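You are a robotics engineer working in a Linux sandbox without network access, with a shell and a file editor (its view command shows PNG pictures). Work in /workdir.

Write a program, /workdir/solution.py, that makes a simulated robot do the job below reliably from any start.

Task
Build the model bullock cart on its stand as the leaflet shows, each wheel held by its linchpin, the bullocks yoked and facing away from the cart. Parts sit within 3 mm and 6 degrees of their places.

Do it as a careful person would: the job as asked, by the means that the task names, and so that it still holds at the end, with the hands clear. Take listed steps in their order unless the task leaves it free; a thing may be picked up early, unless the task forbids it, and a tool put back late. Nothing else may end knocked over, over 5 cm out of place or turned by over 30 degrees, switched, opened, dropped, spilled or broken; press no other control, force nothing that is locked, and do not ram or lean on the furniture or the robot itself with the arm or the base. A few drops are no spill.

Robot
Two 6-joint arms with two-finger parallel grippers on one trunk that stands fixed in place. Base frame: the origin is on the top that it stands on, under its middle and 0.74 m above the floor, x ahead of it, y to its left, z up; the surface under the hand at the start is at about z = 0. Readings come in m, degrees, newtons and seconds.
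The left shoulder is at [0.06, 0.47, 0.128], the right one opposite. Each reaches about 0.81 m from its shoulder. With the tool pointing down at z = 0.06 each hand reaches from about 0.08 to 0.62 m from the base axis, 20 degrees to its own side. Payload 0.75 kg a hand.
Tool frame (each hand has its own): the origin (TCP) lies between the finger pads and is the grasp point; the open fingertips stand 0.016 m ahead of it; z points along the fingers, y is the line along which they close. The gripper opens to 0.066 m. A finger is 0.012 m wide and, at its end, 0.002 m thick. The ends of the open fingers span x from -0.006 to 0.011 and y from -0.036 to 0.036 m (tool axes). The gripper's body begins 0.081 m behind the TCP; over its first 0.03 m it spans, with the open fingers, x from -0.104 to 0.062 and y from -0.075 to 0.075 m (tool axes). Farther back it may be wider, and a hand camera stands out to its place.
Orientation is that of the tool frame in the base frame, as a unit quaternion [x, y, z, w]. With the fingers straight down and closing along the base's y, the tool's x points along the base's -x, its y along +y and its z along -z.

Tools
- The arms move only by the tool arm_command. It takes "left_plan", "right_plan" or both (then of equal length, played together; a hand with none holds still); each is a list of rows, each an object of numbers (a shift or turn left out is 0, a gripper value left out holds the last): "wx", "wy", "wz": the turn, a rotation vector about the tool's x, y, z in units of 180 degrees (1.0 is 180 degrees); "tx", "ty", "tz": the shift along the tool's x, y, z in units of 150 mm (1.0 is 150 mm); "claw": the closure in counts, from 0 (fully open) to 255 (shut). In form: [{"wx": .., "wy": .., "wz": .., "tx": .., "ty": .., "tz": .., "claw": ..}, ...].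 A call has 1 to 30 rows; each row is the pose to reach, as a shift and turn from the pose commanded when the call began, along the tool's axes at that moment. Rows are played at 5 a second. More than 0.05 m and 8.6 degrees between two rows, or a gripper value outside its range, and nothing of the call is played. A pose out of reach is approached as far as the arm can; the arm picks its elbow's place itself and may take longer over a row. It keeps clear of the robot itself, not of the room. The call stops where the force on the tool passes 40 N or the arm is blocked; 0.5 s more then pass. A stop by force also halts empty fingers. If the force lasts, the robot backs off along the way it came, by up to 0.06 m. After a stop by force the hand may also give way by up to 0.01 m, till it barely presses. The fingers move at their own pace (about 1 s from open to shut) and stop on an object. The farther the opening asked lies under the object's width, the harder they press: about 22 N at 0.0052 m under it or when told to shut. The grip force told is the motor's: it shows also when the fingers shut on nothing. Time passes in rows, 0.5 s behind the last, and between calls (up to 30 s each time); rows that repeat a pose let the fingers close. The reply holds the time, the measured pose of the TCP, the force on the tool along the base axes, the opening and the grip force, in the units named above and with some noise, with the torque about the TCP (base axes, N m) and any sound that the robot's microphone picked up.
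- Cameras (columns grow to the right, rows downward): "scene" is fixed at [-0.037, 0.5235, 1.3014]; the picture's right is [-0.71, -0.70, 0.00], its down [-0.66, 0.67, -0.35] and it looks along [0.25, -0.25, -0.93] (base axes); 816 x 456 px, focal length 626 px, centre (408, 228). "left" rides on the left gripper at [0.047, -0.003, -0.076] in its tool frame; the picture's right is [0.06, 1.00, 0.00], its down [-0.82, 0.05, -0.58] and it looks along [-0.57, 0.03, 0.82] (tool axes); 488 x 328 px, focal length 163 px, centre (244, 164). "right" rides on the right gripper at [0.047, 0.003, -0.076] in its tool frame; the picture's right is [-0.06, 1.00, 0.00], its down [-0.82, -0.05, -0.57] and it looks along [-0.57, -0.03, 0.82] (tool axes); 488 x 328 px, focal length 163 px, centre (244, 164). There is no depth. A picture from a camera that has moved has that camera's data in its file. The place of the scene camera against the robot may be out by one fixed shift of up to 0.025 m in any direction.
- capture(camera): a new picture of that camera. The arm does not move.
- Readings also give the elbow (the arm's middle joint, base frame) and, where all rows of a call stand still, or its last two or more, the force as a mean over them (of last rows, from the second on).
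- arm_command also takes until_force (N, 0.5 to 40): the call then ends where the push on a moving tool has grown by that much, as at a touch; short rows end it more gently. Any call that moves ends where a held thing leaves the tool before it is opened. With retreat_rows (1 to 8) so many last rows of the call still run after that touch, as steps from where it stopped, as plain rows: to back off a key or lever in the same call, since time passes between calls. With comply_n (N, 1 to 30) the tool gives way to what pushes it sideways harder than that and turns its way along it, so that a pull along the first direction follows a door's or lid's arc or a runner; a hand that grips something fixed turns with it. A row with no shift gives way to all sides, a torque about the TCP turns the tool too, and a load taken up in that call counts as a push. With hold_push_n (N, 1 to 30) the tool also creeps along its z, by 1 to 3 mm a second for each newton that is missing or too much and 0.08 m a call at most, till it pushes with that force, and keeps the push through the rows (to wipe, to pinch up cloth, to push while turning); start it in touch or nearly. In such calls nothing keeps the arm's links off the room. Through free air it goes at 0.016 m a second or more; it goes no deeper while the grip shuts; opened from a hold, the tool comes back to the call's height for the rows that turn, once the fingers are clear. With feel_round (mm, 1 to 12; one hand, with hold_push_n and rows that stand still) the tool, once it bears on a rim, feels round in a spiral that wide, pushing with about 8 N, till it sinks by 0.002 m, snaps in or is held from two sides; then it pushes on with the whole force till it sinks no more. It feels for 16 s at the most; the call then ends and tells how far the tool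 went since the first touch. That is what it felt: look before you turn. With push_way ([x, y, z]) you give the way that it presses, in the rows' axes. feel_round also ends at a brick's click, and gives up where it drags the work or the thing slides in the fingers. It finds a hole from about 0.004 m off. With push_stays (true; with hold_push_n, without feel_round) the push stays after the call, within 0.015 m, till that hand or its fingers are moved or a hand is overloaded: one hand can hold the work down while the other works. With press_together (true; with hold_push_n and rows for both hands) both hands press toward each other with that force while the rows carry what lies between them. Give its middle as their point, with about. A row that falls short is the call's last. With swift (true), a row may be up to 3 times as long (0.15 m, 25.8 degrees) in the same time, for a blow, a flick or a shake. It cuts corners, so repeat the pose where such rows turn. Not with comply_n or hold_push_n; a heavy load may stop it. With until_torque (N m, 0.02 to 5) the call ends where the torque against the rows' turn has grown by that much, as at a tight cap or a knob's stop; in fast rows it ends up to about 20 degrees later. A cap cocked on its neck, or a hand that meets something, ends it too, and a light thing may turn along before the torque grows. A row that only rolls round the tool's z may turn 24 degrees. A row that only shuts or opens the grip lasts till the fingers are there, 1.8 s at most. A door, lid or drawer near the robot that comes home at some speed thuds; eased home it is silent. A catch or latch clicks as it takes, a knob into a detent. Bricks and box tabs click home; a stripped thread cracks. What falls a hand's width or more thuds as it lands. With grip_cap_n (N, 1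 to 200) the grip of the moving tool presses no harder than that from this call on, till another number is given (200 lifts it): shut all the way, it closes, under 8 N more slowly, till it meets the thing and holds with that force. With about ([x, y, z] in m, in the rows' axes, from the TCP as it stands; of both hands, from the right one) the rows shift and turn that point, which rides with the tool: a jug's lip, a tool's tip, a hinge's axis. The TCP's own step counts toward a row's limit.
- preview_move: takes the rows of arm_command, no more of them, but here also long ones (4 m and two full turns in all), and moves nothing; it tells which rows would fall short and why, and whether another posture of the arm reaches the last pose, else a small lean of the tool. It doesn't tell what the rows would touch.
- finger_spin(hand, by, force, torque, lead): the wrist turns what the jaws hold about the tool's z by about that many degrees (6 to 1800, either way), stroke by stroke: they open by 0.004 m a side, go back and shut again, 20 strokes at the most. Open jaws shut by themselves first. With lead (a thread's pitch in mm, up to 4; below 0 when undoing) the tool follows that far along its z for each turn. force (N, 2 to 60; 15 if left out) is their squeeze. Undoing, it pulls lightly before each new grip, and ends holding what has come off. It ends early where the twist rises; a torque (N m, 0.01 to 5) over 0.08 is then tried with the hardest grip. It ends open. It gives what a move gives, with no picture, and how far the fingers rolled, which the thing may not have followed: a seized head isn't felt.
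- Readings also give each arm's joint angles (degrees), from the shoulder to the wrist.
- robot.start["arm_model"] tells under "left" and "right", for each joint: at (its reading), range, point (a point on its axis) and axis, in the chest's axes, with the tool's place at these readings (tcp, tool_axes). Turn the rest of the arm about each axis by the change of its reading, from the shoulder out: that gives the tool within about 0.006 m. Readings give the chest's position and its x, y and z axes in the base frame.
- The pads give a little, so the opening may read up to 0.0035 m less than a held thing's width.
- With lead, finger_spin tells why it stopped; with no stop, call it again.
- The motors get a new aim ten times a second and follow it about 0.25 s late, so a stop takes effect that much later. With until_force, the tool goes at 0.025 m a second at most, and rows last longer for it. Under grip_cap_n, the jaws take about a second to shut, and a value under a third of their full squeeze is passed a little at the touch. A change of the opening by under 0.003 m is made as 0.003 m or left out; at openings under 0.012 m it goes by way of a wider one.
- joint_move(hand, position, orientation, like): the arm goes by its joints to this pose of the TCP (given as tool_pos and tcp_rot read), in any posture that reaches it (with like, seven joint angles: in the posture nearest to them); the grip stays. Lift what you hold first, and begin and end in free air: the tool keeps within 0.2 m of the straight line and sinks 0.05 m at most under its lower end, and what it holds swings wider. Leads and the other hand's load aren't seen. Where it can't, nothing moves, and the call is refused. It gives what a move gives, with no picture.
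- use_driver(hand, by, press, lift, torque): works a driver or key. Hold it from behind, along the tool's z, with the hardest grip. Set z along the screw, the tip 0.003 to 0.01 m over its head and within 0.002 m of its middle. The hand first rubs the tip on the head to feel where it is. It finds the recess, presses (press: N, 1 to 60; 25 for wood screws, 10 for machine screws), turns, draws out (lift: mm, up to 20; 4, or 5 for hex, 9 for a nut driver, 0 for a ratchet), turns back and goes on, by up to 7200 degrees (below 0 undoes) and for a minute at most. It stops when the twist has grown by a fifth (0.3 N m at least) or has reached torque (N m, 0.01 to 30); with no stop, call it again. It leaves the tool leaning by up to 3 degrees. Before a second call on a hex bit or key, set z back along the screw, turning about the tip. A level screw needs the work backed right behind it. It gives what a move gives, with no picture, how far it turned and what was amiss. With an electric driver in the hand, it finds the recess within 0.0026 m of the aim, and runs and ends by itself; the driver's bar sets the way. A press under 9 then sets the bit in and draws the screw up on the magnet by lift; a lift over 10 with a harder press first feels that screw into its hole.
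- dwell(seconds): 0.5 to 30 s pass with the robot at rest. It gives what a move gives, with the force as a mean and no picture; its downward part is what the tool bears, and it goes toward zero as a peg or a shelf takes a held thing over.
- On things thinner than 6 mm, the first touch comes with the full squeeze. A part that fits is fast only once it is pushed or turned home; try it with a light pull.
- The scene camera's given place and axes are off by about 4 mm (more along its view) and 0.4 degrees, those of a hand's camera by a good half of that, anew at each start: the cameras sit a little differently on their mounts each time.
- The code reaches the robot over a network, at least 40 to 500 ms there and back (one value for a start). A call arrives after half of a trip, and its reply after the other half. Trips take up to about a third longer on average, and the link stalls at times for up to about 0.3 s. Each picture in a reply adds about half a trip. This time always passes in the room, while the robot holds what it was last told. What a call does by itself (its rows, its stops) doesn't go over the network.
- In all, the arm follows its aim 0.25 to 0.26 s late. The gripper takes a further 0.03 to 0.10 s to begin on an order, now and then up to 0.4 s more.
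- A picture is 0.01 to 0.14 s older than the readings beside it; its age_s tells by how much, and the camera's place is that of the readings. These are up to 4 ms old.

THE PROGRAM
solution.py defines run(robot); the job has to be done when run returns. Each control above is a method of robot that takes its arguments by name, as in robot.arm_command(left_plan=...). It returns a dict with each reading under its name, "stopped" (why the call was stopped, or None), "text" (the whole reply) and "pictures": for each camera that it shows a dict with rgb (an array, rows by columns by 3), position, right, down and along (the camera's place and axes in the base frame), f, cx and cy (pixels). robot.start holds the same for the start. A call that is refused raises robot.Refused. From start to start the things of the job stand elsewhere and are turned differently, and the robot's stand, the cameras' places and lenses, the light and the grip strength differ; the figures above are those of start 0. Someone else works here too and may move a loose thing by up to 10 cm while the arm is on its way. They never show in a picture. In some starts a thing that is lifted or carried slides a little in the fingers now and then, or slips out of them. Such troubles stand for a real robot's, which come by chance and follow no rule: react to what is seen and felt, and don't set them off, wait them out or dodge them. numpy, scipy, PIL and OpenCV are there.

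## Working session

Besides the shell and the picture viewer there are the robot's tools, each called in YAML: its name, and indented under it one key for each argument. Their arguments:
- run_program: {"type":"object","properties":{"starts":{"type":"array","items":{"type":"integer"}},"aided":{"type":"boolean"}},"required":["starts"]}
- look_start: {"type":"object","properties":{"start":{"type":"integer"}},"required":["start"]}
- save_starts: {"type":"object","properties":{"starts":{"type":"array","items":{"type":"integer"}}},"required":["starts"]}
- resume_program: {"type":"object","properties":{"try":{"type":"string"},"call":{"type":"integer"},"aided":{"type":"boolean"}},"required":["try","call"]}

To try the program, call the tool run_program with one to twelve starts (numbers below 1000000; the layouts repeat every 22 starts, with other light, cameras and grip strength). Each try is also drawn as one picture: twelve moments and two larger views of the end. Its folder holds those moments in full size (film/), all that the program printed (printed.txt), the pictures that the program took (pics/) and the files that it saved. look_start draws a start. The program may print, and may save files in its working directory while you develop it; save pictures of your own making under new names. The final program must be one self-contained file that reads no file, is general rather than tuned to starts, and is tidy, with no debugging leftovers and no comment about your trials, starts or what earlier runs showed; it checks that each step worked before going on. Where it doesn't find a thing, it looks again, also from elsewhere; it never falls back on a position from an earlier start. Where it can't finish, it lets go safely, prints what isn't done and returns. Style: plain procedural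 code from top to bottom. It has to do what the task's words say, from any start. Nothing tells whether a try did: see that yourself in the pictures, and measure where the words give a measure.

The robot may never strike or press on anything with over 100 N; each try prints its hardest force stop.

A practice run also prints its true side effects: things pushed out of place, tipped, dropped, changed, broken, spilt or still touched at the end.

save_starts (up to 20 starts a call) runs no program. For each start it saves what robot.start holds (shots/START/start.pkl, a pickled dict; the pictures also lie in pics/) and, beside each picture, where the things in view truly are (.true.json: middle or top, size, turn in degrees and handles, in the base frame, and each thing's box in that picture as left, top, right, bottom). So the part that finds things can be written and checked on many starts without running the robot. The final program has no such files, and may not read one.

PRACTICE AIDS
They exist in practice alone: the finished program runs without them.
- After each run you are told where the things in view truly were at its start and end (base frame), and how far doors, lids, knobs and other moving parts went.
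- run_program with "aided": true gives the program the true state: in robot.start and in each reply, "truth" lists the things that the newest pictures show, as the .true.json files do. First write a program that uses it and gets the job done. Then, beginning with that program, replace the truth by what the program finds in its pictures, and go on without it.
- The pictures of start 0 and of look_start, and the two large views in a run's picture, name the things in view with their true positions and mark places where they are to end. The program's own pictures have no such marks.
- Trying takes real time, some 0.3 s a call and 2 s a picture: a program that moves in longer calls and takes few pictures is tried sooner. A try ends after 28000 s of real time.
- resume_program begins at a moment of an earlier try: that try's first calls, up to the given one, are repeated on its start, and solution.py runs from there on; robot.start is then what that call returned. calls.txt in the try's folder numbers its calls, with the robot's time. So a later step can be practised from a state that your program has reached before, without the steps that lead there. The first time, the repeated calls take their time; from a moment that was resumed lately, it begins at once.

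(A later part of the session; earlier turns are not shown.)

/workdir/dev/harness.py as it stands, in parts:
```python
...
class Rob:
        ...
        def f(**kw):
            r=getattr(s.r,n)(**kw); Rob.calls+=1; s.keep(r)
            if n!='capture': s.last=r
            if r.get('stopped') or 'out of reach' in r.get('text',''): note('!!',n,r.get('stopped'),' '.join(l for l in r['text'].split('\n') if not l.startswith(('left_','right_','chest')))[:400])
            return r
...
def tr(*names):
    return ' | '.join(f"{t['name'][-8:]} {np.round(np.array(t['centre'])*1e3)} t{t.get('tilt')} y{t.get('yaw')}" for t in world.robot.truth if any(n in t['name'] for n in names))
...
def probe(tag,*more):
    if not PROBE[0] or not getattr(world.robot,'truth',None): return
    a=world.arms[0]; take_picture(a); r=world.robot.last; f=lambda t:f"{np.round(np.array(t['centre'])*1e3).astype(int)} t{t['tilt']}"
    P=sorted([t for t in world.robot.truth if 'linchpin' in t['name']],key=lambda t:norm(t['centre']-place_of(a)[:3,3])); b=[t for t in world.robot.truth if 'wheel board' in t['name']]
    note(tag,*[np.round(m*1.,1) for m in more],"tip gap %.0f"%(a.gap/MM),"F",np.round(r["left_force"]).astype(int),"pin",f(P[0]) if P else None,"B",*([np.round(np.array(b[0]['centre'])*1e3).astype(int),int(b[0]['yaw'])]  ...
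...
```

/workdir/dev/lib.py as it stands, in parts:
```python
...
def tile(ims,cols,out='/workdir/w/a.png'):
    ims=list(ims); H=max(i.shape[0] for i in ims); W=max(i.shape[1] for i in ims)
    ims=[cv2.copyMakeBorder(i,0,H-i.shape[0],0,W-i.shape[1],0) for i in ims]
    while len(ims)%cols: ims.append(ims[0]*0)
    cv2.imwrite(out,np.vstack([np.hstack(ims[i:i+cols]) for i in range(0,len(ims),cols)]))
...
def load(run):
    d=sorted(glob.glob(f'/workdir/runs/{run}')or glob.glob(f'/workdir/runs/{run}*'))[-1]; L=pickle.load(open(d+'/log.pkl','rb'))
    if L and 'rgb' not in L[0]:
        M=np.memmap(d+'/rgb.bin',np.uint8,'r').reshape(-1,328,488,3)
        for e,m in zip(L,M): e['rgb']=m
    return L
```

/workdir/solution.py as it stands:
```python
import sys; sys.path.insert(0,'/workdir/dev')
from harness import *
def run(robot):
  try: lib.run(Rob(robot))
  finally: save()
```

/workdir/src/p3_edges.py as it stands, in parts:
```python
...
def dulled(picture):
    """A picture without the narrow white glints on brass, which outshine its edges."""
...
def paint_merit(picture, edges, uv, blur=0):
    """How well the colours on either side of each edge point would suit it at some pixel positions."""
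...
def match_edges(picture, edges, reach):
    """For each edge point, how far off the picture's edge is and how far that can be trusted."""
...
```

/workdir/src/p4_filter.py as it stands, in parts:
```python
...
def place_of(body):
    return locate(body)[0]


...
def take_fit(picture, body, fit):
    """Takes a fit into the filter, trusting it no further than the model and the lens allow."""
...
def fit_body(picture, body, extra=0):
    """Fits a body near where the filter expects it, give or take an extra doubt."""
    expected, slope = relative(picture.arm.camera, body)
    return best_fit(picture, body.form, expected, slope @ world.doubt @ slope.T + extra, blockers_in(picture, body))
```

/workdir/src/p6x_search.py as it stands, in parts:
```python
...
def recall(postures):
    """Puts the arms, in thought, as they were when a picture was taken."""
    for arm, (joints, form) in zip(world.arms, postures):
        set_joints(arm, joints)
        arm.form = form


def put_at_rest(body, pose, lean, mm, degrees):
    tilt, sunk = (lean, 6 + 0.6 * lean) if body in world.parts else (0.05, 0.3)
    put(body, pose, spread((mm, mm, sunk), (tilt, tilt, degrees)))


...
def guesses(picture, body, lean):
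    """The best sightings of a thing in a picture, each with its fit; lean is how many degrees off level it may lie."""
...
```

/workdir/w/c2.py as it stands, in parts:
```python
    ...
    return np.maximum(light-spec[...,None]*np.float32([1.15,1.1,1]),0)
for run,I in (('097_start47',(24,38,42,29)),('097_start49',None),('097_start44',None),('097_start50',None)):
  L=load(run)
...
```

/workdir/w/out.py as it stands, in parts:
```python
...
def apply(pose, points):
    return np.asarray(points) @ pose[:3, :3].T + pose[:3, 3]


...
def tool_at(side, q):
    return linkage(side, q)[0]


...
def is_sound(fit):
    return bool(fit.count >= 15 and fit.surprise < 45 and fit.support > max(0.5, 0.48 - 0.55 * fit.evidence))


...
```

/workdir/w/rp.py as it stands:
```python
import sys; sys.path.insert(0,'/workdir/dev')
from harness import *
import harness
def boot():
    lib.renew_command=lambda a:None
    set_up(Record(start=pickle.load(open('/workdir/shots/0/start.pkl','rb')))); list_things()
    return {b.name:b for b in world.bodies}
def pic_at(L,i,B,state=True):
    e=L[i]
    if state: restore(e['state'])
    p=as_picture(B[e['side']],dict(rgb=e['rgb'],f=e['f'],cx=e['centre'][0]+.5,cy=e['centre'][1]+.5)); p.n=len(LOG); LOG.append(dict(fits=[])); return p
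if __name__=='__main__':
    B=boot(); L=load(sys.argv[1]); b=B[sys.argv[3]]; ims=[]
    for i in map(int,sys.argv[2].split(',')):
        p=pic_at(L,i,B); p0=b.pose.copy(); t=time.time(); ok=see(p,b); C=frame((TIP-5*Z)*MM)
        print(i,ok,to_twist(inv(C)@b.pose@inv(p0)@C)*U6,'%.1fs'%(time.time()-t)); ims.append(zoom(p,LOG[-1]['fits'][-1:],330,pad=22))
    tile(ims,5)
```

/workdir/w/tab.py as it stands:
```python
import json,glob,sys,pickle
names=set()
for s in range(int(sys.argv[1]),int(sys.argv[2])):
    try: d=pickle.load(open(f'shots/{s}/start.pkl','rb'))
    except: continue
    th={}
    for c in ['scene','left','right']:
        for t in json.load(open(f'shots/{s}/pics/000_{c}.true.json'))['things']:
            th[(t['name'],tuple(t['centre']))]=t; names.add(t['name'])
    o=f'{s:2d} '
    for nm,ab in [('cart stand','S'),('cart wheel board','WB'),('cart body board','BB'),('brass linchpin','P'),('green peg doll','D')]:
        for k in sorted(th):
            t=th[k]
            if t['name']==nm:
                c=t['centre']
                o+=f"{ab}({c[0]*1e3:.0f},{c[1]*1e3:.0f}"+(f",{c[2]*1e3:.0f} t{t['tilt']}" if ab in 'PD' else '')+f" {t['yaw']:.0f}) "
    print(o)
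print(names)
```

View /workdir/w/a.png

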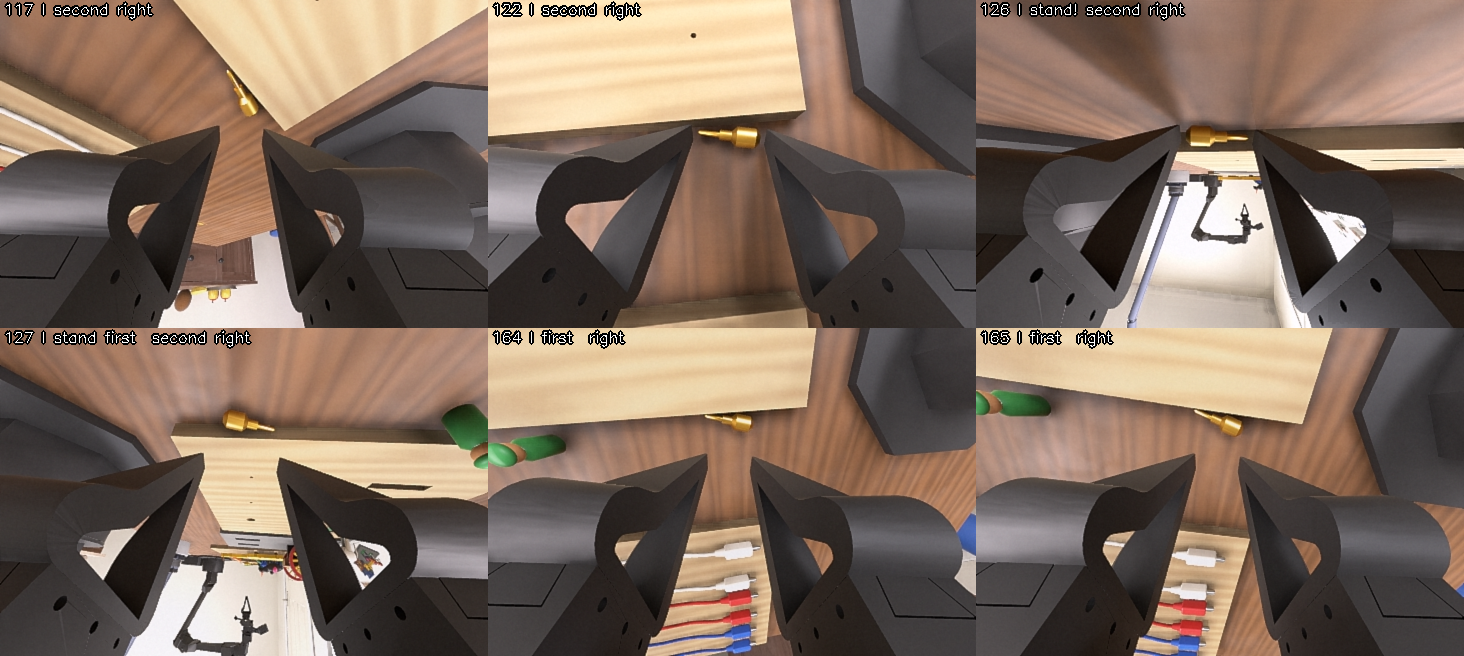

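```bash
cd /workdir && sed -n 812,822p runs/097_start87/calls.txt | cut -c1-400; grep -E "CHECKPOINT" runs/097_start87/notes.txt | sed -n '20,34p'; python3 w/tab.py 0 22 | cut -c1-220
```

```text
812 1322.6 s preview_move
813 1322.7 s preview_move
814 1322.9 s preview_move
815 1323.0 s preview_move
816 1323.1 s preview_move
817 1323.3 s preview_move
818 1323.4 s preview_move
819 1323.5 s preview_move
820 1323.7 s preview_move
821 1323.8 s preview_move
822 1324.0 s preview_move
[393] CHECKPOINT 393 left linchpin real 1822
[425] CHECKPOINT 425 risen real 1878
[434] CHECKPOINT 434 left linchpin real 1898
[467] CHECKPOINT 467 risen real 1954
[476] CHECKPOINT 476 left linchpin real 1977
[508] CHECKPOINT 508 risen real 2022
[517] CHECKPOINT 517 left linchpin real 2044
[549] CHECKPOINT 549 risen real 2099
[558] CHECKPOINT 558 left linchpin real 2119
[591] CHECKPOINT 591 risen real 2180
[600] CHECKPOINT 600 left linchpin real 2199
[630] CHECKPOINT 630 risen real 2232
[639] CHECKPOINT 639 left linchpin real 2247
[671] CHECKPOINT 671 risen real 2277
[680] CHECKPOINT 680 left linchpin real 2289
 0 S(328,199 -86) WB(345,450 -90) BB(347,-40 -91) P(191,578,6 t90 168) P(265,470,23 t0 -90) 
 1 S(306,190 -95) WB(345,450 -90) BB(329,-57 -94) P(194,403,6 t90 -180) P(215,528,23 t1 -164) D(219,594,21 t0 -124) 
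 2 S(316,207 -85) BB(340,-72 -89) P(195,461,6 t90 5) P(209,560,20 t90 -42) D(233,616,21 t0 3) 
 3 S(325,208 -83) WB(345,450 -90) BB(304,-68 -89) D(398,641,21 t0 108) 
 4 S(344,190 -95) BB(338,-63 -88) P(191,495,6 t90 173) P(292,599,6 t90 34) D(194,544,21 t0 98) 
 5 S(335,168 -88) WB(345,400 -90) BB(287,-108 -79) P(174,415,6 t90 142) P(247,537,6 t90 -101) D(390,543,21 t0 131) 
 6 S(322,146 -90) BB(324,-115 -88) P(195,435,6 t90 -10) P(215,569,6 t90 -89) D(266,593,21 t0 29) 
 7 S(315,193 -89) WB(345,450 -90) BB(336,-62 -86) P(190,601,6 t90 -143) P(265,470,23 t0 -90) D(295,631,21 t0 -43) 
 8 S(313,203 -95) WB(339,447 -89) BB(326,-52 -84) P(258,465,23 t0 -89) P(310,524,20 t2 -15) D(382,611,21 t0 -102) 
 9 S(313,190 -94) BB(306,-61 -93) P(185,470,6 t90 -142) D(265,400,25 t0 -90) 
10 S(305,194 84) WB(345,450 -90) BB(352,-67 -90) P(173,568,6 t90 2) P(192,439,6 t90 0) D(265,400,25 t0 -90) 
11 S(327,206 -84) BB(342,-74 -87) P(191,428,6 t90 -141) P(194,584,6 t90 -178) D(265,400,25 t0 -90) 
12 S(324,93 -84) BB(297,-162 -89) P(144,342,6 t90 -82) P(187,400,6 t90 -125) D(272,542,21 t0 153) 
13 S(306,157 -94) WB(345,400 -90) BB(346,-102 -90) P(186,348,6 t90 -1) P(194,487,6 t90 -171) D(299,586,21 t0 -120) 
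14 S(327,197 -91) WB(334,445 -89) BB(332,-43 -88) P(217,465,20 t0 97) P(236,608,6 t90 -137) D(254,395,25 t0 -89) 
15 S(355,108 -92) BB(307,-165 -90) P(184,348,6 t90 -37) P(271,428,23 t0 -90) D(369,519,21 t0 110) 
16 S(316,101 -94) WB(345,350 -90) BB(343,-160 -94) P(176,335,6 t90 -57) P(265,430,23 t0 -90) D(265,300,25 t0 -90) 
17 S(333,206 -90) WB(309,444 -94) BB(332,-35 -93) P(206,532,20 t0 -178) P(245,397,20 t90 134) D(363,650,21 t0 -80) 
18 S(342,200 -80) WB(345,450 -90) BB(326,-70 -93) P(204,505,20 t90 90) P(219,604,6 t90 -91) D(265,400,25 t0 -90) 
19 S(335,202 -85) BB(319,-65 -82) P(186,409,6 t90 177) P(235,595,6 t90 81) D(194,527,21 t0 45) 
20 S(319,184 -90) BB(310,-76 -90) P(183,457,6 t90 -155) P(191,606,6 t90 -143) D(265,400,25 t0 -90) 
21 S(306,183 -90) BB(309,-74 -92) P(193,476,6 t90 -12) P(221,520,20 t0 51) D(251,627,21 t0 -111) 
{'white toy bullock', 'yellow plug', 'cart yoke', 'cart leaflet', 'yellow lead', 'black toy bullock', 'cart wheel board', 'cart side rail', 'green peg doll', 'brass linchpin', 'cart bed', 'green cloth', 'cart body board'
```

```bash
cd /workdir && tail -4 /tmp/bash_jobs.1000/1edb1dbfc6be/stdout; ls -t w/*.py dev/*.py | tr '\n' ' '; echo; grep -l preview_move runs/*/solution.py | tr '\n' ' '; ls runs/*/*.pkl | grep -v -E "cp[0-9]|log.pkl"
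```

```text
start50 left linchpin True err 7.7 8s [2.28 1.19] hunch [7, 8, 6, 5, 816]
start50 right linchpin True err 6.5 8s [1.56 0.76] hunch [6, 5, 816]
start47 left linchpin False err -1.0 9s [ 0.95  0.48 -0.14 -0.22 -0.37] hunch [1]
start47 right linchpin False err -1.0 9s [ 0.95  0.69 -0.21 -0.22 -0.26] hunch [2]
w/tp.py w/c3.py w/c2.py w/c1.py w/pc.py w/out.py dev/stuck.py w/t.py w/ax.py dev/harness.py w/last.py w/e6.py w/replay.py w/y.py w/x.py w/ko3.py w/ko4.py w/ko2.py w/ko.py w/var.py w/ev.py dev/lib.py w/build.py w/fin.py w/e5.py w/v.py w/rp.py w/e4.py w/col2.py w/pt2.py w/pt.py w/e3.py w/d2.py w/e2.py w/wide.py w/e1.py w/z2.py w/mv.py w/sub.py w/z1.py w/b1.py w/f1.py w/p1.py w/d1.py w/bench.py w/mkbench.py w/col.py dev/ba3.py w/z.py w/q8.py w/q7.py w/kb.py w/q6.py w/q5.py w/q4.py w/q3.py w/q2.py w/q1.py dev/t9.py dev/t8.py dev/t7.py dev/t6.py dev/c6.py dev/c5.py dev/par.py dev/c4.py dev/c3.py dev/rect.py dev/c2.py dev/ba2.py dev/cal.py dev/c1.py w/tri.py w/grid.py w/l.py dev/drv.py dev/t5.py dev/t4.py dev/t3.py dev/t2.py dev/ba.py dev/t1.py dev/models.py dev/vis.py dev/kin.py w/mont.py w/tab.py 
runs/006_start0/solution.py runs/011_start0/solution.py runs/012_start0/solution.py runs/013_start0/solution.py runs/020_start4/solution.py runs/036_start0/solution.py runs/037_start0/solution.py runs/039_start24/solution.py runs/039_start32/solution.py runs/039_start34/solution.py runs/039_start41/solution.py runs/011_start0/probe.pkl
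runs/012_start0/probe.pkl
runs/016_start0/D.pkl
runs/016_start1/D.pkl
runs/036_start0/probe.pkl
runs/037_start0/probe.pkl
```

```bash
cd /workdir && cat runs/037_start0/solution.py; cat w/ko4.py; cat w/ko3.py
```

```text
import sys; sys.path.insert(0,'/workdir/dev')
from harness import *
def run(robot):
    set_up(Rob(robot)); list_things(); a=world.arms[0]; out=[]
    travel(a,upright(.3,.47,.15)); set_gap(a,.02,8)
    for q,gap,d,t in [o for o in pickle.load(open('/workdir/runs/036_start0/probe.pkl','rb')) if 'joint' not in o[3]]:
        T=tool_at('left',q); u=unit((T[:3,3]-SHOULDER['left'])*(1,1,0))
        q1=joints_at('left',frame(.04*u+.03*Z)@T); mid=(q1+a.command)/2
        try: t=robot.preview_move(**plan_for(a,[mid,q1,q],None))['text']
        except robot.Refused as e: t='REF '+str(e)
        out.append((q,.02,d,t))
    pickle.dump(out,open('probe.pkl','wb')); print(a.gap,len(out),sum('every row' in o[3] for o in out))
import sys; sys.path.insert(0,'/workdir/dev')
from harness import *
from scipy.optimize import minimize
D=[o for o in pickle.load(open('runs/036_start0/probe.pkl','rb')) if 'joint' not in o[3]]
ok=np.array(['every row' in o[3] for o in D]); T=np.array([tool_at('left',o[0]) for o in D]); gap=np.array([o[1] for o in D])/MM
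T[:,:3,3]-=(.06,.47,0); y=2*ok-1
print([(g,round(ok[gap==g].mean(),2)) for g in(12,20,45)])
def pts(g):
    p=np.vstack([surface_points(r,9) for r in [FINGER_END]+FINGER_ROOT])*MM+(0,g/2,0); return np.vstack([p,p*(1,-1,1)])
for name,P in(('open',np.array([apply(t,pts(.066)) for t in T])/MM),):
    r=np.hypot(P[...,0],P[...,1]); z=P[...,2]
    def m(p): return (np.hypot(np.maximum(r-p[0],0),np.maximum(z-p[1],0))+np.minimum(np.maximum(r-p[0],z-p[1]),0)).min(1)-p[2]
    p=minimize(lambda p:np.logaddexp(0,-y*m(p)/1.5).mean(),[90,70,20],method='Nelder-Mead').x
    e=(m(p)>0)!=ok; print(name,p,e.mean(),np.sort(m(p)[e]).round(0))
import sys; sys.path.insert(0,'/workdir/dev')
from harness import *
from scipy.optimize import minimize
D=[(o[0],g,0,o[3]) for f,g in(('036',.066),('037',.02)) for o in pickle.load(open(f'runs/{f}_start0/probe.pkl','rb')) if 'joint' not in o[3]]
ok=np.array(['every row' in o[3] for o in D]); T=np.array([tool_at('left',o[0]) for o in D]); gap=np.array([o[1] for o in D])/MM
R=T[:,:3,:3]; t=(T[:,:3,3]-(.06,.47,0))/MM; q=np.array([o[0] for o in D]); y=2*ok-1
K,F=6,3
def margins(p):
    H=p[:4*K].reshape(K,4); b=p[4*K:]
    out=[]
    for s in(1,-1):
        h=np.tile(H[:,:3],(len(D),1,1)); h[:,:F,1]+=gap[:,None]/2; h[...,1]*=s
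        w=h@R.swapaxes(1,2)+t[:,None]
        r=np.hypot(w[...,0]-b[0],w[...,1])
        out.append(np.hypot(r-b[3],w[...,2]-np.clip(w[...,2],b[1],b[2]))-H[:,3]-90+b[3])
    return np.hstack(out)
def loss(p,tau):
    m=margins(p); mm=m.min(1); sm=mm-tau*np.log(np.exp(-(m-mm[:,None])/tau).sum(1))
    return np.logaddexp(0,-y*sm/tau).mean()
for seed in range(int(sys.argv[1]),int(sys.argv[1])+3):
    ch=np.random.default_rng(seed)
    H=np.array([(3,3,0,20),(3,12,-35,30),(3,15,-55,30),(0,55,-88,15),(-80,0,-100,10),(40,0,-92,10)],float)+ch.normal(size=(K,4))*5
    p=np.r_[H.ravel(),0,20,70,10]
    for tau in(3,1.):
        p=minimize(loss,p,args=(tau,),method='L-BFGS-B',options=dict(maxiter=80)).x
    m=margins(p); e=(m.min(1)>0)!=ok
    print('err',e.mean(),'worst',np.sort(m.min(1)[e])[[0,3,10,20,-20,-10,-4,-1]]); print(p[:4*K].reshape(K,4).round(0),p[4*K:].round(0)); print(np.bincount(m.argmin(1)[abs(m.min(1))<6]%K,minlength=K))
    pickle.dump((p,m,ok),open('w/ko3.pkl','wb'))
az=np.degrees(np.arctan2(t[:,1],t[:,0])); mm=m.min(1)
for lo in range(-60,70,15):
    i=(az>=lo)&(az<lo+15); th=np.arange(-15,15,.5); print(lo,th[np.argmin([((mm[i]>x)!=ok[i]).sum() for x in th])],min([((mm[i]>x)!=ok[i]).mean() for x in th]).round(3))
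```

```bash
cd /workdir && export OMP_NUM_THREADS=1; cat runs/036_start0/solution.py; python3 - <<'E'
import sys; sys.path.insert(0,'/workdir/dev')
from harness import *
from scipy.optimize import minimize
D=[(o[0],g,0,o[3]) for f,g in(('036',.066),('037',.02)) for o in pickle.load(open(f'runs/{f}_start0/probe.pkl','rb')) if 'joint' not in o[3]]
print(len(D)); print([o[3] for o in D if 'every' not in o[3]][:3])
ok=np.array(['every row' in o[3] for o in D]); T=np.array([tool_at('left',o[0]) for o in D]); gap=np.array([o[1] for o in D])
kn=KNUCKLES @ T[..., :2, :3].swapaxes(-1, -2) + T[..., None, :2, 3] - SHOULDER['left'][:2]; r=norm(kn,axis=-1).min(-1)/MM
for g in (.066,.02):
    print(g,[(lo,int(((r>=lo)&(r<lo+6)&(gap==g)).sum()),round(ok[(r>=lo)&(r<lo+6)&(gap==g)].mean(),2)) for lo in range(98,160,6)])
p,m,ok2=pickle.load(open('w/ko3.pkl','rb')); print(p.round(0), ((m.min(1)>0)!=ok2).mean())
E
```

```text
import sys; sys.path.insert(0,'/workdir/dev')
from harness import *
def run(robot):
    set_up(Rob(robot)); list_things(); a=world.arms[0]; ch=np.random.default_rng(5); out=[]
    travel(a,upright(.3,.47,.15))
    while len(out)<1800 and time.time()-T0<900:
        az=ch.uniform(-60,70)*DEG; r=ch.uniform(.105,.165); z=ch.choice([.003,.003,.01,.02,.035,.05]); gap=ch.choice([.012,.02,.02,.045])
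        lean=ch.uniform(0,45)*DEG; ld=ch.uniform(0,2*np.pi)
        T=turn((np.cos(ld),np.sin(ld),0),lean)@upright(0,0,0,ch.uniform(0,360))
        T=frame((.06+r*np.cos(az),.47+r*np.sin(az),z))@T@frame(-TIP*MM)
        if np.isinf(strain(a,T)): continue
        P=moved(T,hand_balls(gap)); d=(cKDTree(moved(frame((.06,.47,0)),BASE_BALLS)[:,:3]).query(P[:,:3])[0]-P[:,3]).min()
        if d<.002 or d>.05: continue
        T1=frame((.04*np.cos(az),.04*np.sin(az),.03))@T
        q,q1=joints_at('left',T),joints_at('left',T1)
        mid=(q1+a.command)/2
        try: t=robot.preview_move(**plan_for(a,[mid,q1,q],gap))['text']
        except robot.Refused as e: t='REF '+str(e)
        out.append((q,gap,d,t))
    pickle.dump(out,open('probe.pkl','wb')); print(len(out),sum('every row' in o[3] for o in out))
3426
["left hand would fall short: row 3 (row 3: the arm would meet the robot's body; short by 0.025 m and 0.0 degrees; no clear posture reaches the last pose from here)", "left hand would fall short: row 3 (row 3: the arm would meet the robot's body; short by 0.003 m and 0.0 degrees; no clear posture reaches the last pose from here; it does with the tool turned by [-8.0, 13.0, -2.0] degrees about the base axes)", "left hand would fall short: row 3 (row 3: the arm would meet the robot's body; short by 0.02 m and 0.0 degrees; no clear posture reaches the last pose from here)"]
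0.066 [(98, 38, np.float64(0.0)), (104, 100, np.float64(0.0)), (110, 151, np.float64(0.0)), (116, 194, np.float64(0.01)), (122, 201, np.float64(0.01)), (128, 199, np.float64(0.07)), (134, 216, np.float64(0.24)), (140, 192, np.float64(0.51)), (146, 128, np.float64(0.75)), (152, 88, np.float64(0.86)), (158, 84, np.float64(0.94))]
0.02 [(98, 38, np.float64(0.0)), (104, 100, np.float64(0.11)), (110, 151, np.float64(0.11)), (116, 193, np.float64(0.21)), (122, 201, np.float64(0.37)), (128, 199, np.float64(0.47)), (134, 216, np.float64(0.71)), (140, 191, np.float64(0.86)), (146, 128, np.float64(0.88)), (152, 88, np.float64(0.9)), (158, 84, np.float64(0.94))]
[   3.    1.   -1.    9.   -0.    1.  -32.   66.    4.   15.  -49.   33.   -2.   51.  -85.   15.  -79.   -4.  -97.    9.   48.   -3. -122.   83.  -16.   20.   70.  107.] 0.11996497373029773
```

```bash
cd /workdir && export OMP_NUM_THREADS=1; cat > w/ko5.py <<'E'
import sys,re; sys.path.insert(0,'/workdir/dev')
from harness import *
from scipy.optimize import minimize
D=[(o[0],g,0,o[3]) for f,g in(('036',.066),('037',.02)) for o in pickle.load(open(f'runs/{f}_start0/probe.pkl','rb')) if 'joint' not in o[3] and 'REF' not in o[3]]
D=[o for o in D if 'every row' in o[3] or o[3].startswith('left hand would fall short: row 3 (')]
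ok=np.array(['every row' in o[3] for o in D]); T=np.array([tool_at('left',o[0]) for o in D]); gap=np.array([o[1] for o in D])/MM
sh=np.array([float((re.findall(r'short by (\S+) m',o[3])+[0])[0]) for o in D]); print(len(D),np.unique(sh,return_counts=True))
R=T[:,:3,:3]; t=(T[:,:3,3]-(.06,.47,0))/MM; q=np.array([o[0] for o in D]); y=2*ok-1
def margins(p,K):
    H=p[:4*K].reshape(K,4); b=p[4*K:]; out=[]
    for s in(1,-1):
        h=np.tile(H[:,:3],(len(D),1,1)); h[:,:,1]+=gap[:,None]/2; h[...,1]*=s
        w=h@R.swapaxes(1,2)+t[:,None]
        out.append(np.hypot(w[...,0]-b[0],w[...,1]-b[2])+b[1]*w[...,2]/100-H[:,3])
    return np.hstack(out)
def loss(p,K): return np.logaddexp(0,-y*margins(p,K).min(1)/2.5).mean()
for K,H in ((1,[(3,25,-45,130)]),(2,[(-15,25,-45,130),(15,25,-45,130)]),(3,[(-15,25,-45,130),(15,25,-45,130),(3,2,10,115)])):
    p=minimize(loss,np.r_[np.ravel(H),0,0,0],args=(K,),method='L-BFGS-B').x; m=margins(p,K).min(1); e=(m>0)!=ok
    print(K,p.round(0),'err %.3f'%e.mean(),np.percentile(m[e],[1,10,25,75,90,99]))
i=(m>8)&~ok; print(i.sum(),(m>8).sum()); print(np.c_[t[i],R[i][:,:,2],R[i][:,:,0],q[i]/DEG,gap[i],sh[i]*1e3][:25].round(1))
E
python3 w/ko5.py
```

```text
3163 (array([0.  , 0.  , 0.  , 0.01, 0.01, 0.01, 0.01, 0.01, 0.01, 0.01, 0.01, 0.01, 0.01, 0.01, 0.02, 0.02, 0.02, 0.02, 0.02, 0.02, 0.02, 0.02, 0.02, 0.03, 0.03, 0.03, 0.03, 0.03, 0.03, 0.03, 0.03, 0.03,
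       0.03, 0.04, 0.04, 0.04, 0.04, 0.04, 0.04, 0.04, 0.04, 0.04, 0.04, 0.04, 0.05, 0.05, 0.05, 0.05, 0.05, 0.05, 0.05]), array([1441,   43,   24,   82,   85,   13,   67,   78,   37,   88,   35,   64,   82,   48,   68,   57,   20,   66,   54,   36,   47,   39,   30,   65,   32,   37,   46,   18,   38,   39,   22,   21,
         24,   23,   31,   19,   23,   17,    9,   17,   15,    8,   14,    6,    6,    4,    7,    5,    8,    3,    2]))
1 [  1.   3. -36. 151.   2.  18.   0.] err 0.095 [-11.6   -6.55  -3.54   3.08   6.84  12.6 ]
2 [ -6.   8. -29. 141.  13.  12. -33. 138.   2.  17.  -0.] err 0.095 [-11.38  -6.13  -2.66   3.12   7.27  13.77]
3 [-16.  20. -38. 131.  17.  16. -40. 135.   1.   1.  -5. 133.   2.  17.   0.] err 0.083 [-12.23  -6.04  -2.64   2.62   6.19  14.19]
21 928
[[ 158.2  -16.3   17.5    0.1    0.4   -0.9   -1.     0.2   -0.   -34.7  -16.4   67.2   29.8   50.5  -42.7   66.    13. ]
 [ 132.5   38.6   49.6   -0.6   -0.    -0.8    0.6    0.7   -0.4   10.3   -4.    50.     4.2   77.5  142.5   66.     3. ]
 [ 133.4  -76.6   17.    -0.2   -0.4   -0.9   -0.9    0.4   -0.     2.4  -13.9   66.6  -30.7   53.6   48.3   66.    13. ]
 [ 144.5  -59.    17.3    0.3    0.3   -0.9   -0.9    0.5   -0.1  -57.9  -17.    69.8   35.9   51.   -55.2   66.    25. ]
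 [ 110.4  116.1   22.2    0.1   -0.6   -0.8   -1.    -0.2    0.    69.     3.8   50.6  -19.1   70.7   67.7   66.    45. ]
 [ 119.7  -94.5   62.7   -0.4    0.1   -0.9   -0.9   -0.2    0.4  -28.7  -10.9   50.5   -7.6   75.2  -37.2   66.     3. ]
 [  95.9 -125.4   32.6   -0.5   -0.4   -0.8   -0.5    0.8   -0.2  -10.9   -6.5   62.4  -35.3   65.4   75.6   66.     6. ]
 [ 158.2  -16.3   17.5    0.1    0.4   -0.9   -1.     0.2   -0.   -34.7  -16.4   67.2   29.8   50.5  -42.7   20.    13. ]
 [ 129.6   80.6   22.4    0.2   -0.6   -0.8   -1.    -0.2   -0.2   68.3   -0.1   58.3  -29.6   67.    81.2   20.    23. ]
 [ 124.9   32.3   63.    -0.7    0.1   -0.7    0.6    0.7   -0.4    2.5   -0.7   47.9    7.7   85.4  134.6   20.     5. ]
 [ 133.4  -76.6   17.    -0.2   -0.4   -0.9   -0.9    0.4   -0.     2.4  -13.9   66.6  -30.7   53.6   48.3   20.    12. ]
 [ 158.1   23.    15.4   -0.2    0.4   -0.9   -0.1    0.9    0.4  -17.    -7.4   60.2   24.    57.4   48.5   20.     6. ]
 [  93.9 -132.    18.2   -0.3   -0.2   -0.9   -0.2    1.    -0.2  -29.8  -14.9   64.7  -25.7   51.5   66.5   20.     5. ]
 [ 114.3 -114.    16.     0.3    0.3   -0.9    0.6    0.7    0.4  -70.4  -12.9   64.    26.1   52.3   43.9   20.    10. ]
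 [  83.8  123.6   64.3    0.    -0.2   -1.     0.4   -0.9    0.2   66.1  -22.6   57.1   -8.3   67.5  -40.7   20.    17. ]
 [ 110.4  116.1   22.2    0.1   -0.6   -0.8   -1.    -0.2    0.    69.     3.8   50.6  -19.1   70.7   67.7   20.    49. ]
 [  95.9 -125.4   32.6   -0.5   -0.4   -0.8   -0.5    0.8   -0.2  -10.9   -6.5   62.4  -35.3   65.4   75.6   20.     6. ]
 [ 136.3   91.5   16.2    0.2   -0.3   -0.9    0.7   -0.6    0.4   58.2  -12.5   63.4  -25.3   52.2  -59.5   20.     6. ]
 [ 127.3   84.    17.1    0.2   -0.6   -0.7   -0.4    0.6   -0.6   66.2    3.5   55.6  -26.5   68.   144.3   20.     5. ]
 [ 156.5   43.1   16.7    0.    -0.3   -0.9   -0.2   -0.9    0.3   34.9  -12.6   62.1  -19.9   52.6  -32.3   20.     6. ]
 [ 121.9   61.2   61.5   -0.5   -0.    -0.9   -0.8    0.3    0.5   15.2   -8.9   51.2    8.    78.5   30.3   20.     5. ]]
```

```bash
cd /workdir && grep -E " gap [0-9.]+ 37.00" runs/0[2-9]*/notes.txt | sed 's/runs.//; s/.notes.txt:/ /' | awk '{printf "%s:%s ", $1,$4}'; echo; grep -E "plan.*linchpin" runs/0[3-9]*/notes.txt | sed 's/runs.//; s/.notes.txt:/ /; s/linchpin//; s/  */ /g' | awk '{k=$7; n[k]++} END{for(k in n) print k,n[k]}'; grep -c -E "missed the .* linchpin" runs/0[3-9]*/notes.txt | grep -v ":0"
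```

```text
022_start0:36.00 022_start4:35.90 022_start4:35.90 027_start1:35.70 027_start10:35.70 027_start12:36.00 027_start2:35.70 035_start2:35.70 035_start3:35.70 035_start4:35.60 035_start5:35.80 035_start6:35.80 038_start11:35.70 038_start13:16.30 038_start13:35.90 038_start15:35.70 038_start20:14.70 038_start20:35.50 038_start3:35.70 038_start5:15.40 038_start5:35.80 038_start5:22.80 038_start5:22.80 038_start5:35.80 093_start1:35.70 095_start23:35.90 095_start39:35.90 097_start45:35.80 097_start46:36.00 097_start48:35.90 097_start49:35.90 097_start49:22.80 097_start49:23.00 097_start50:35.80 097_start74:36.00 097_start87:36.00 
11.50 42
37.00 41
5.50 11
runs/038_start13/notes.txt:2
runs/038_start20/notes.txt:1
runs/038_start5/notes.txt:3
runs/097_start49/notes.txt:2
```

```bash
cd /workdir && grep -h "END real" runs/097*/notes.txt; grep -h "CHECKPOINT.*survey" runs/097*/notes.txt
```

```text
[715] END real 2519 cpu 387 rss 333 MB
[1121] END real 3339 cpu 602 rss 385 MB
[884] END real 2847 cpu 402 rss 345 MB
[236] END real 2239 cpu 478 rss 314 MB
[951] END real 2826 cpu 444 rss 347 MB
[567] END real 2856 cpu 640 rss 346 MB
[871] END real 2775 cpu 413 rss 349 MB
[771] END real 2664 cpu 390 rss 338 MB
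[1010] END real 2981 cpu 462 rss 361 MB
[1143] END real 3119 cpu 460 rss 383 MB
[774] END real 2569 cpu 397 rss 340 MB
[3935] END real 4346 cpu 1049 rss 456 MB
[50] CHECKPOINT 50 survey real 1347
[50] CHECKPOINT 50 survey real 1248
[52] CHECKPOINT 52 survey real 1218
[52] CHECKPOINT 52 survey real 1289
[56] CHECKPOINT 56 survey real 1280
[50] CHECKPOINT 50 survey real 1301
[50] CHECKPOINT 50 survey real 1275
[50] CHECKPOINT 50 survey real 1378
[50] CHECKPOINT 50 survey real 1367
[50] CHECKPOINT 50 survey real 1346
[50] CHECKPOINT 50 survey real 1279
```

```bash
cd /workdir && export OMP_NUM_THREADS=1 && cat > w/c1.py <<'E'
import sys; sys.path.insert(0,'/workdir/w')
from rp import *
B=boot(); L=load('097_start47'); ims=[]; b=B['left linchpin']
P=[pic_at(L,i,B) for i in (36,17,24,28,29,38,42,15,19)]
for p in P:
    recall(p.postures)
    for m in world.landmarks: see(p,m,.6)
g=guesses(P[0],b,2)[0]; recall(P[0].postures); put_at_rest(b,g.pose,2,40,20); take_fit(P[0],b,g.fit)
for p in P[1:]+P[:3]:
    recall(p.postures); f=fit_body(p,b)
    if not f: continue
    d=dulled(p); col=paint_merit(d,f.edges,f.edges.uv[:,None])[:,0]; err,tr,_=match_edges(d,f.edges,1.5)
    print(len(f.edges.uv),'merit %.2f sup %.2f ev %.2f'%(f.merit,f.support,f.evidence),apply(place_of(p.arm.camera)@f.pose,PIN.middle)/MM,'colour %.2f trust %.2f err %.2f'%(col.mean(),tr.mean(),np.median(err[f.edges.rim])),is_sound(f))
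    if is_sound(f): take_fit(p,b,f)
    x,y=np.int32(f.edges.uv.mean(0)); r=24; im=cv2.resize(np.ascontiguousarray(d.rgb[y-r:y+r,x-r:x+r,::-1]),None,fx=8,fy=8,interpolation=cv2.INTER_NEAREST)
    for uv,gd in zip(f.edges.uv,f.edges.good): cv2.circle(im,tuple(np.int32((uv-(x-r,y-r)+.5)*8)),2,(0,255,0) if gd else (0,0,255),-1)
    ims.append(im)
tile(ims[:8],4)
E
python3 w/c1.py
```

```text
54 merit 0.46 sup 0.44 ev -0.24 [192.74 454.28   8.3 ] colour 0.73 trust 0.88 err -0.53 False
70 merit 0.46 sup 0.65 ev -0.12 [197.06 453.83   8.99] colour 0.55 trust 0.84 err -0.26 True
68 merit 0.56 sup 0.72 ev 0.69 [189.86 439.4    6.55] colour 0.63 trust 0.91 err -0.28 True
72 merit 0.48 sup 0.58 ev 0.07 [184.5  446.4    8.38] colour 0.64 trust 0.68 err -0.26 True
72 merit 0.50 sup 0.64 ev 0.17 [187.15 446.82   7.68] colour 0.54 trust 0.84 err -0.31 True
67 merit 0.48 sup 0.66 ev 0.04 [186.54 447.34   6.94] colour 0.59 trust 0.95 err -0.24 True
69 merit 0.58 sup 0.64 ev 0.85 [185.63 446.67   6.73] colour 0.79 trust 0.80 err -0.38 TrueTraceback (most recent call last):
  File "/workdir/w/c1.py", line 15, in <module>
    x,y=np.int32(f.edges.uv.mean(0)); r=24; im=cv2.resize(np.ascontiguousarray(d.rgb[y-r:y+r,x-r:x+r,::-1]),None,fx=8,fy=8,interpolation=cv2.INTER_NEAREST)
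                                               ~~~~~~~~~~^^^^^^^^^^^^^^^^^^^^^^^^^^^^^^^^^^^^^^^^^^^^^^^^^^^^^^^^^^^^^^^^^^^^^^^^^^^^^^^^^^^^^^^^^^^^^^^^^^
cv2.error: OpenCV(4.12.0) /io/opencv/modules/imgproc/src/resize.cpp:4208: error: (-215:Assertion failed) !ssize.empty() in function 'resize'
```

View /workdir/w/a.png

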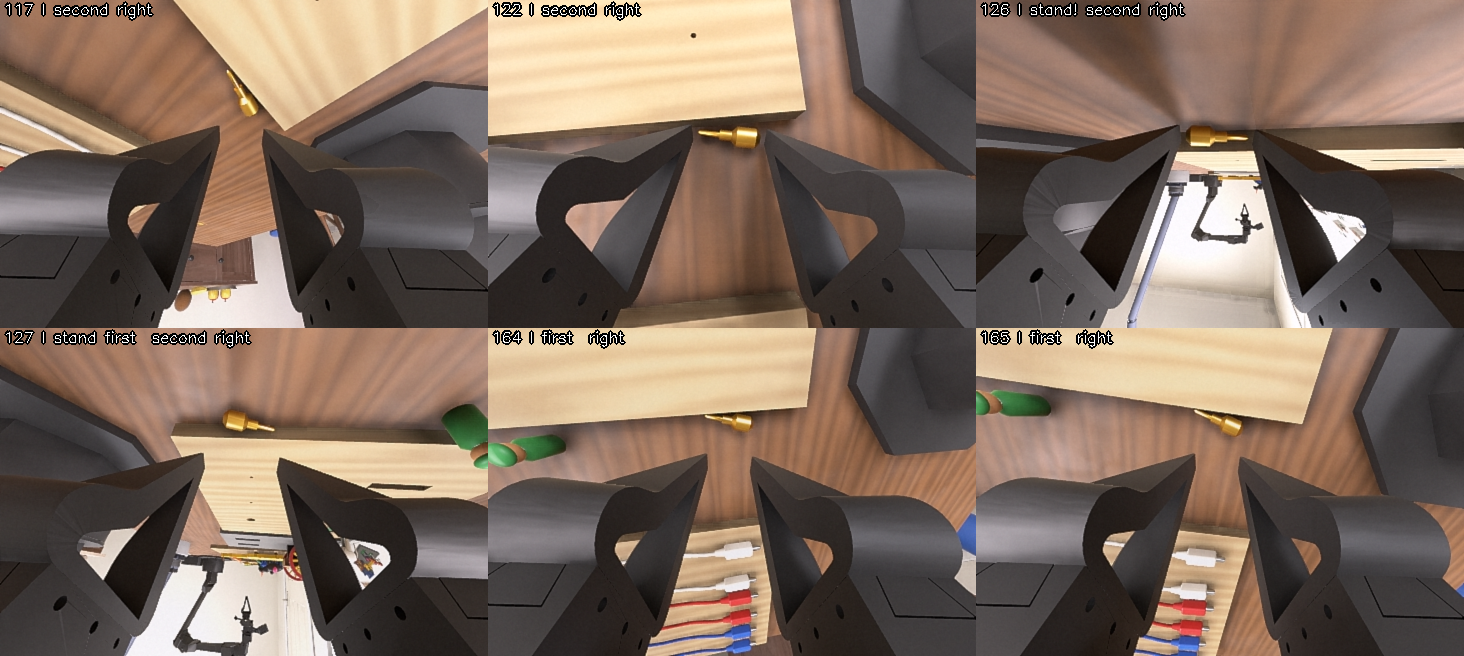

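```bash
cd /workdir && export OMP_NUM_THREADS=1 && sed -i 's/np.ascontiguousarray(d.rgb\[y-r:y+r,x-r:x+r,::-1\])/np.ascontiguousarray(cv2.copyMakeBorder(d.rgb,r,r,r,r,0)[y:y+2*r,x:x+2*r,::-1])/' w/c1.py && python3 w/c1.py | tail -3
```

```text
77 merit 0.57 sup 0.68 ev 0.87 [185.69 447.3    7.04] colour 0.71 trust 0.85 err -0.08 True
56 merit 0.53 sup 0.56 ev 0.28 [185.53 447.     7.25] colour 0.82 trust 0.85 err -0.45 True
71 merit 0.45 sup 0.62 ev -0.22 [185.99 447.44   6.62] colour 0.54 trust 0.80 err -0.31 True
```

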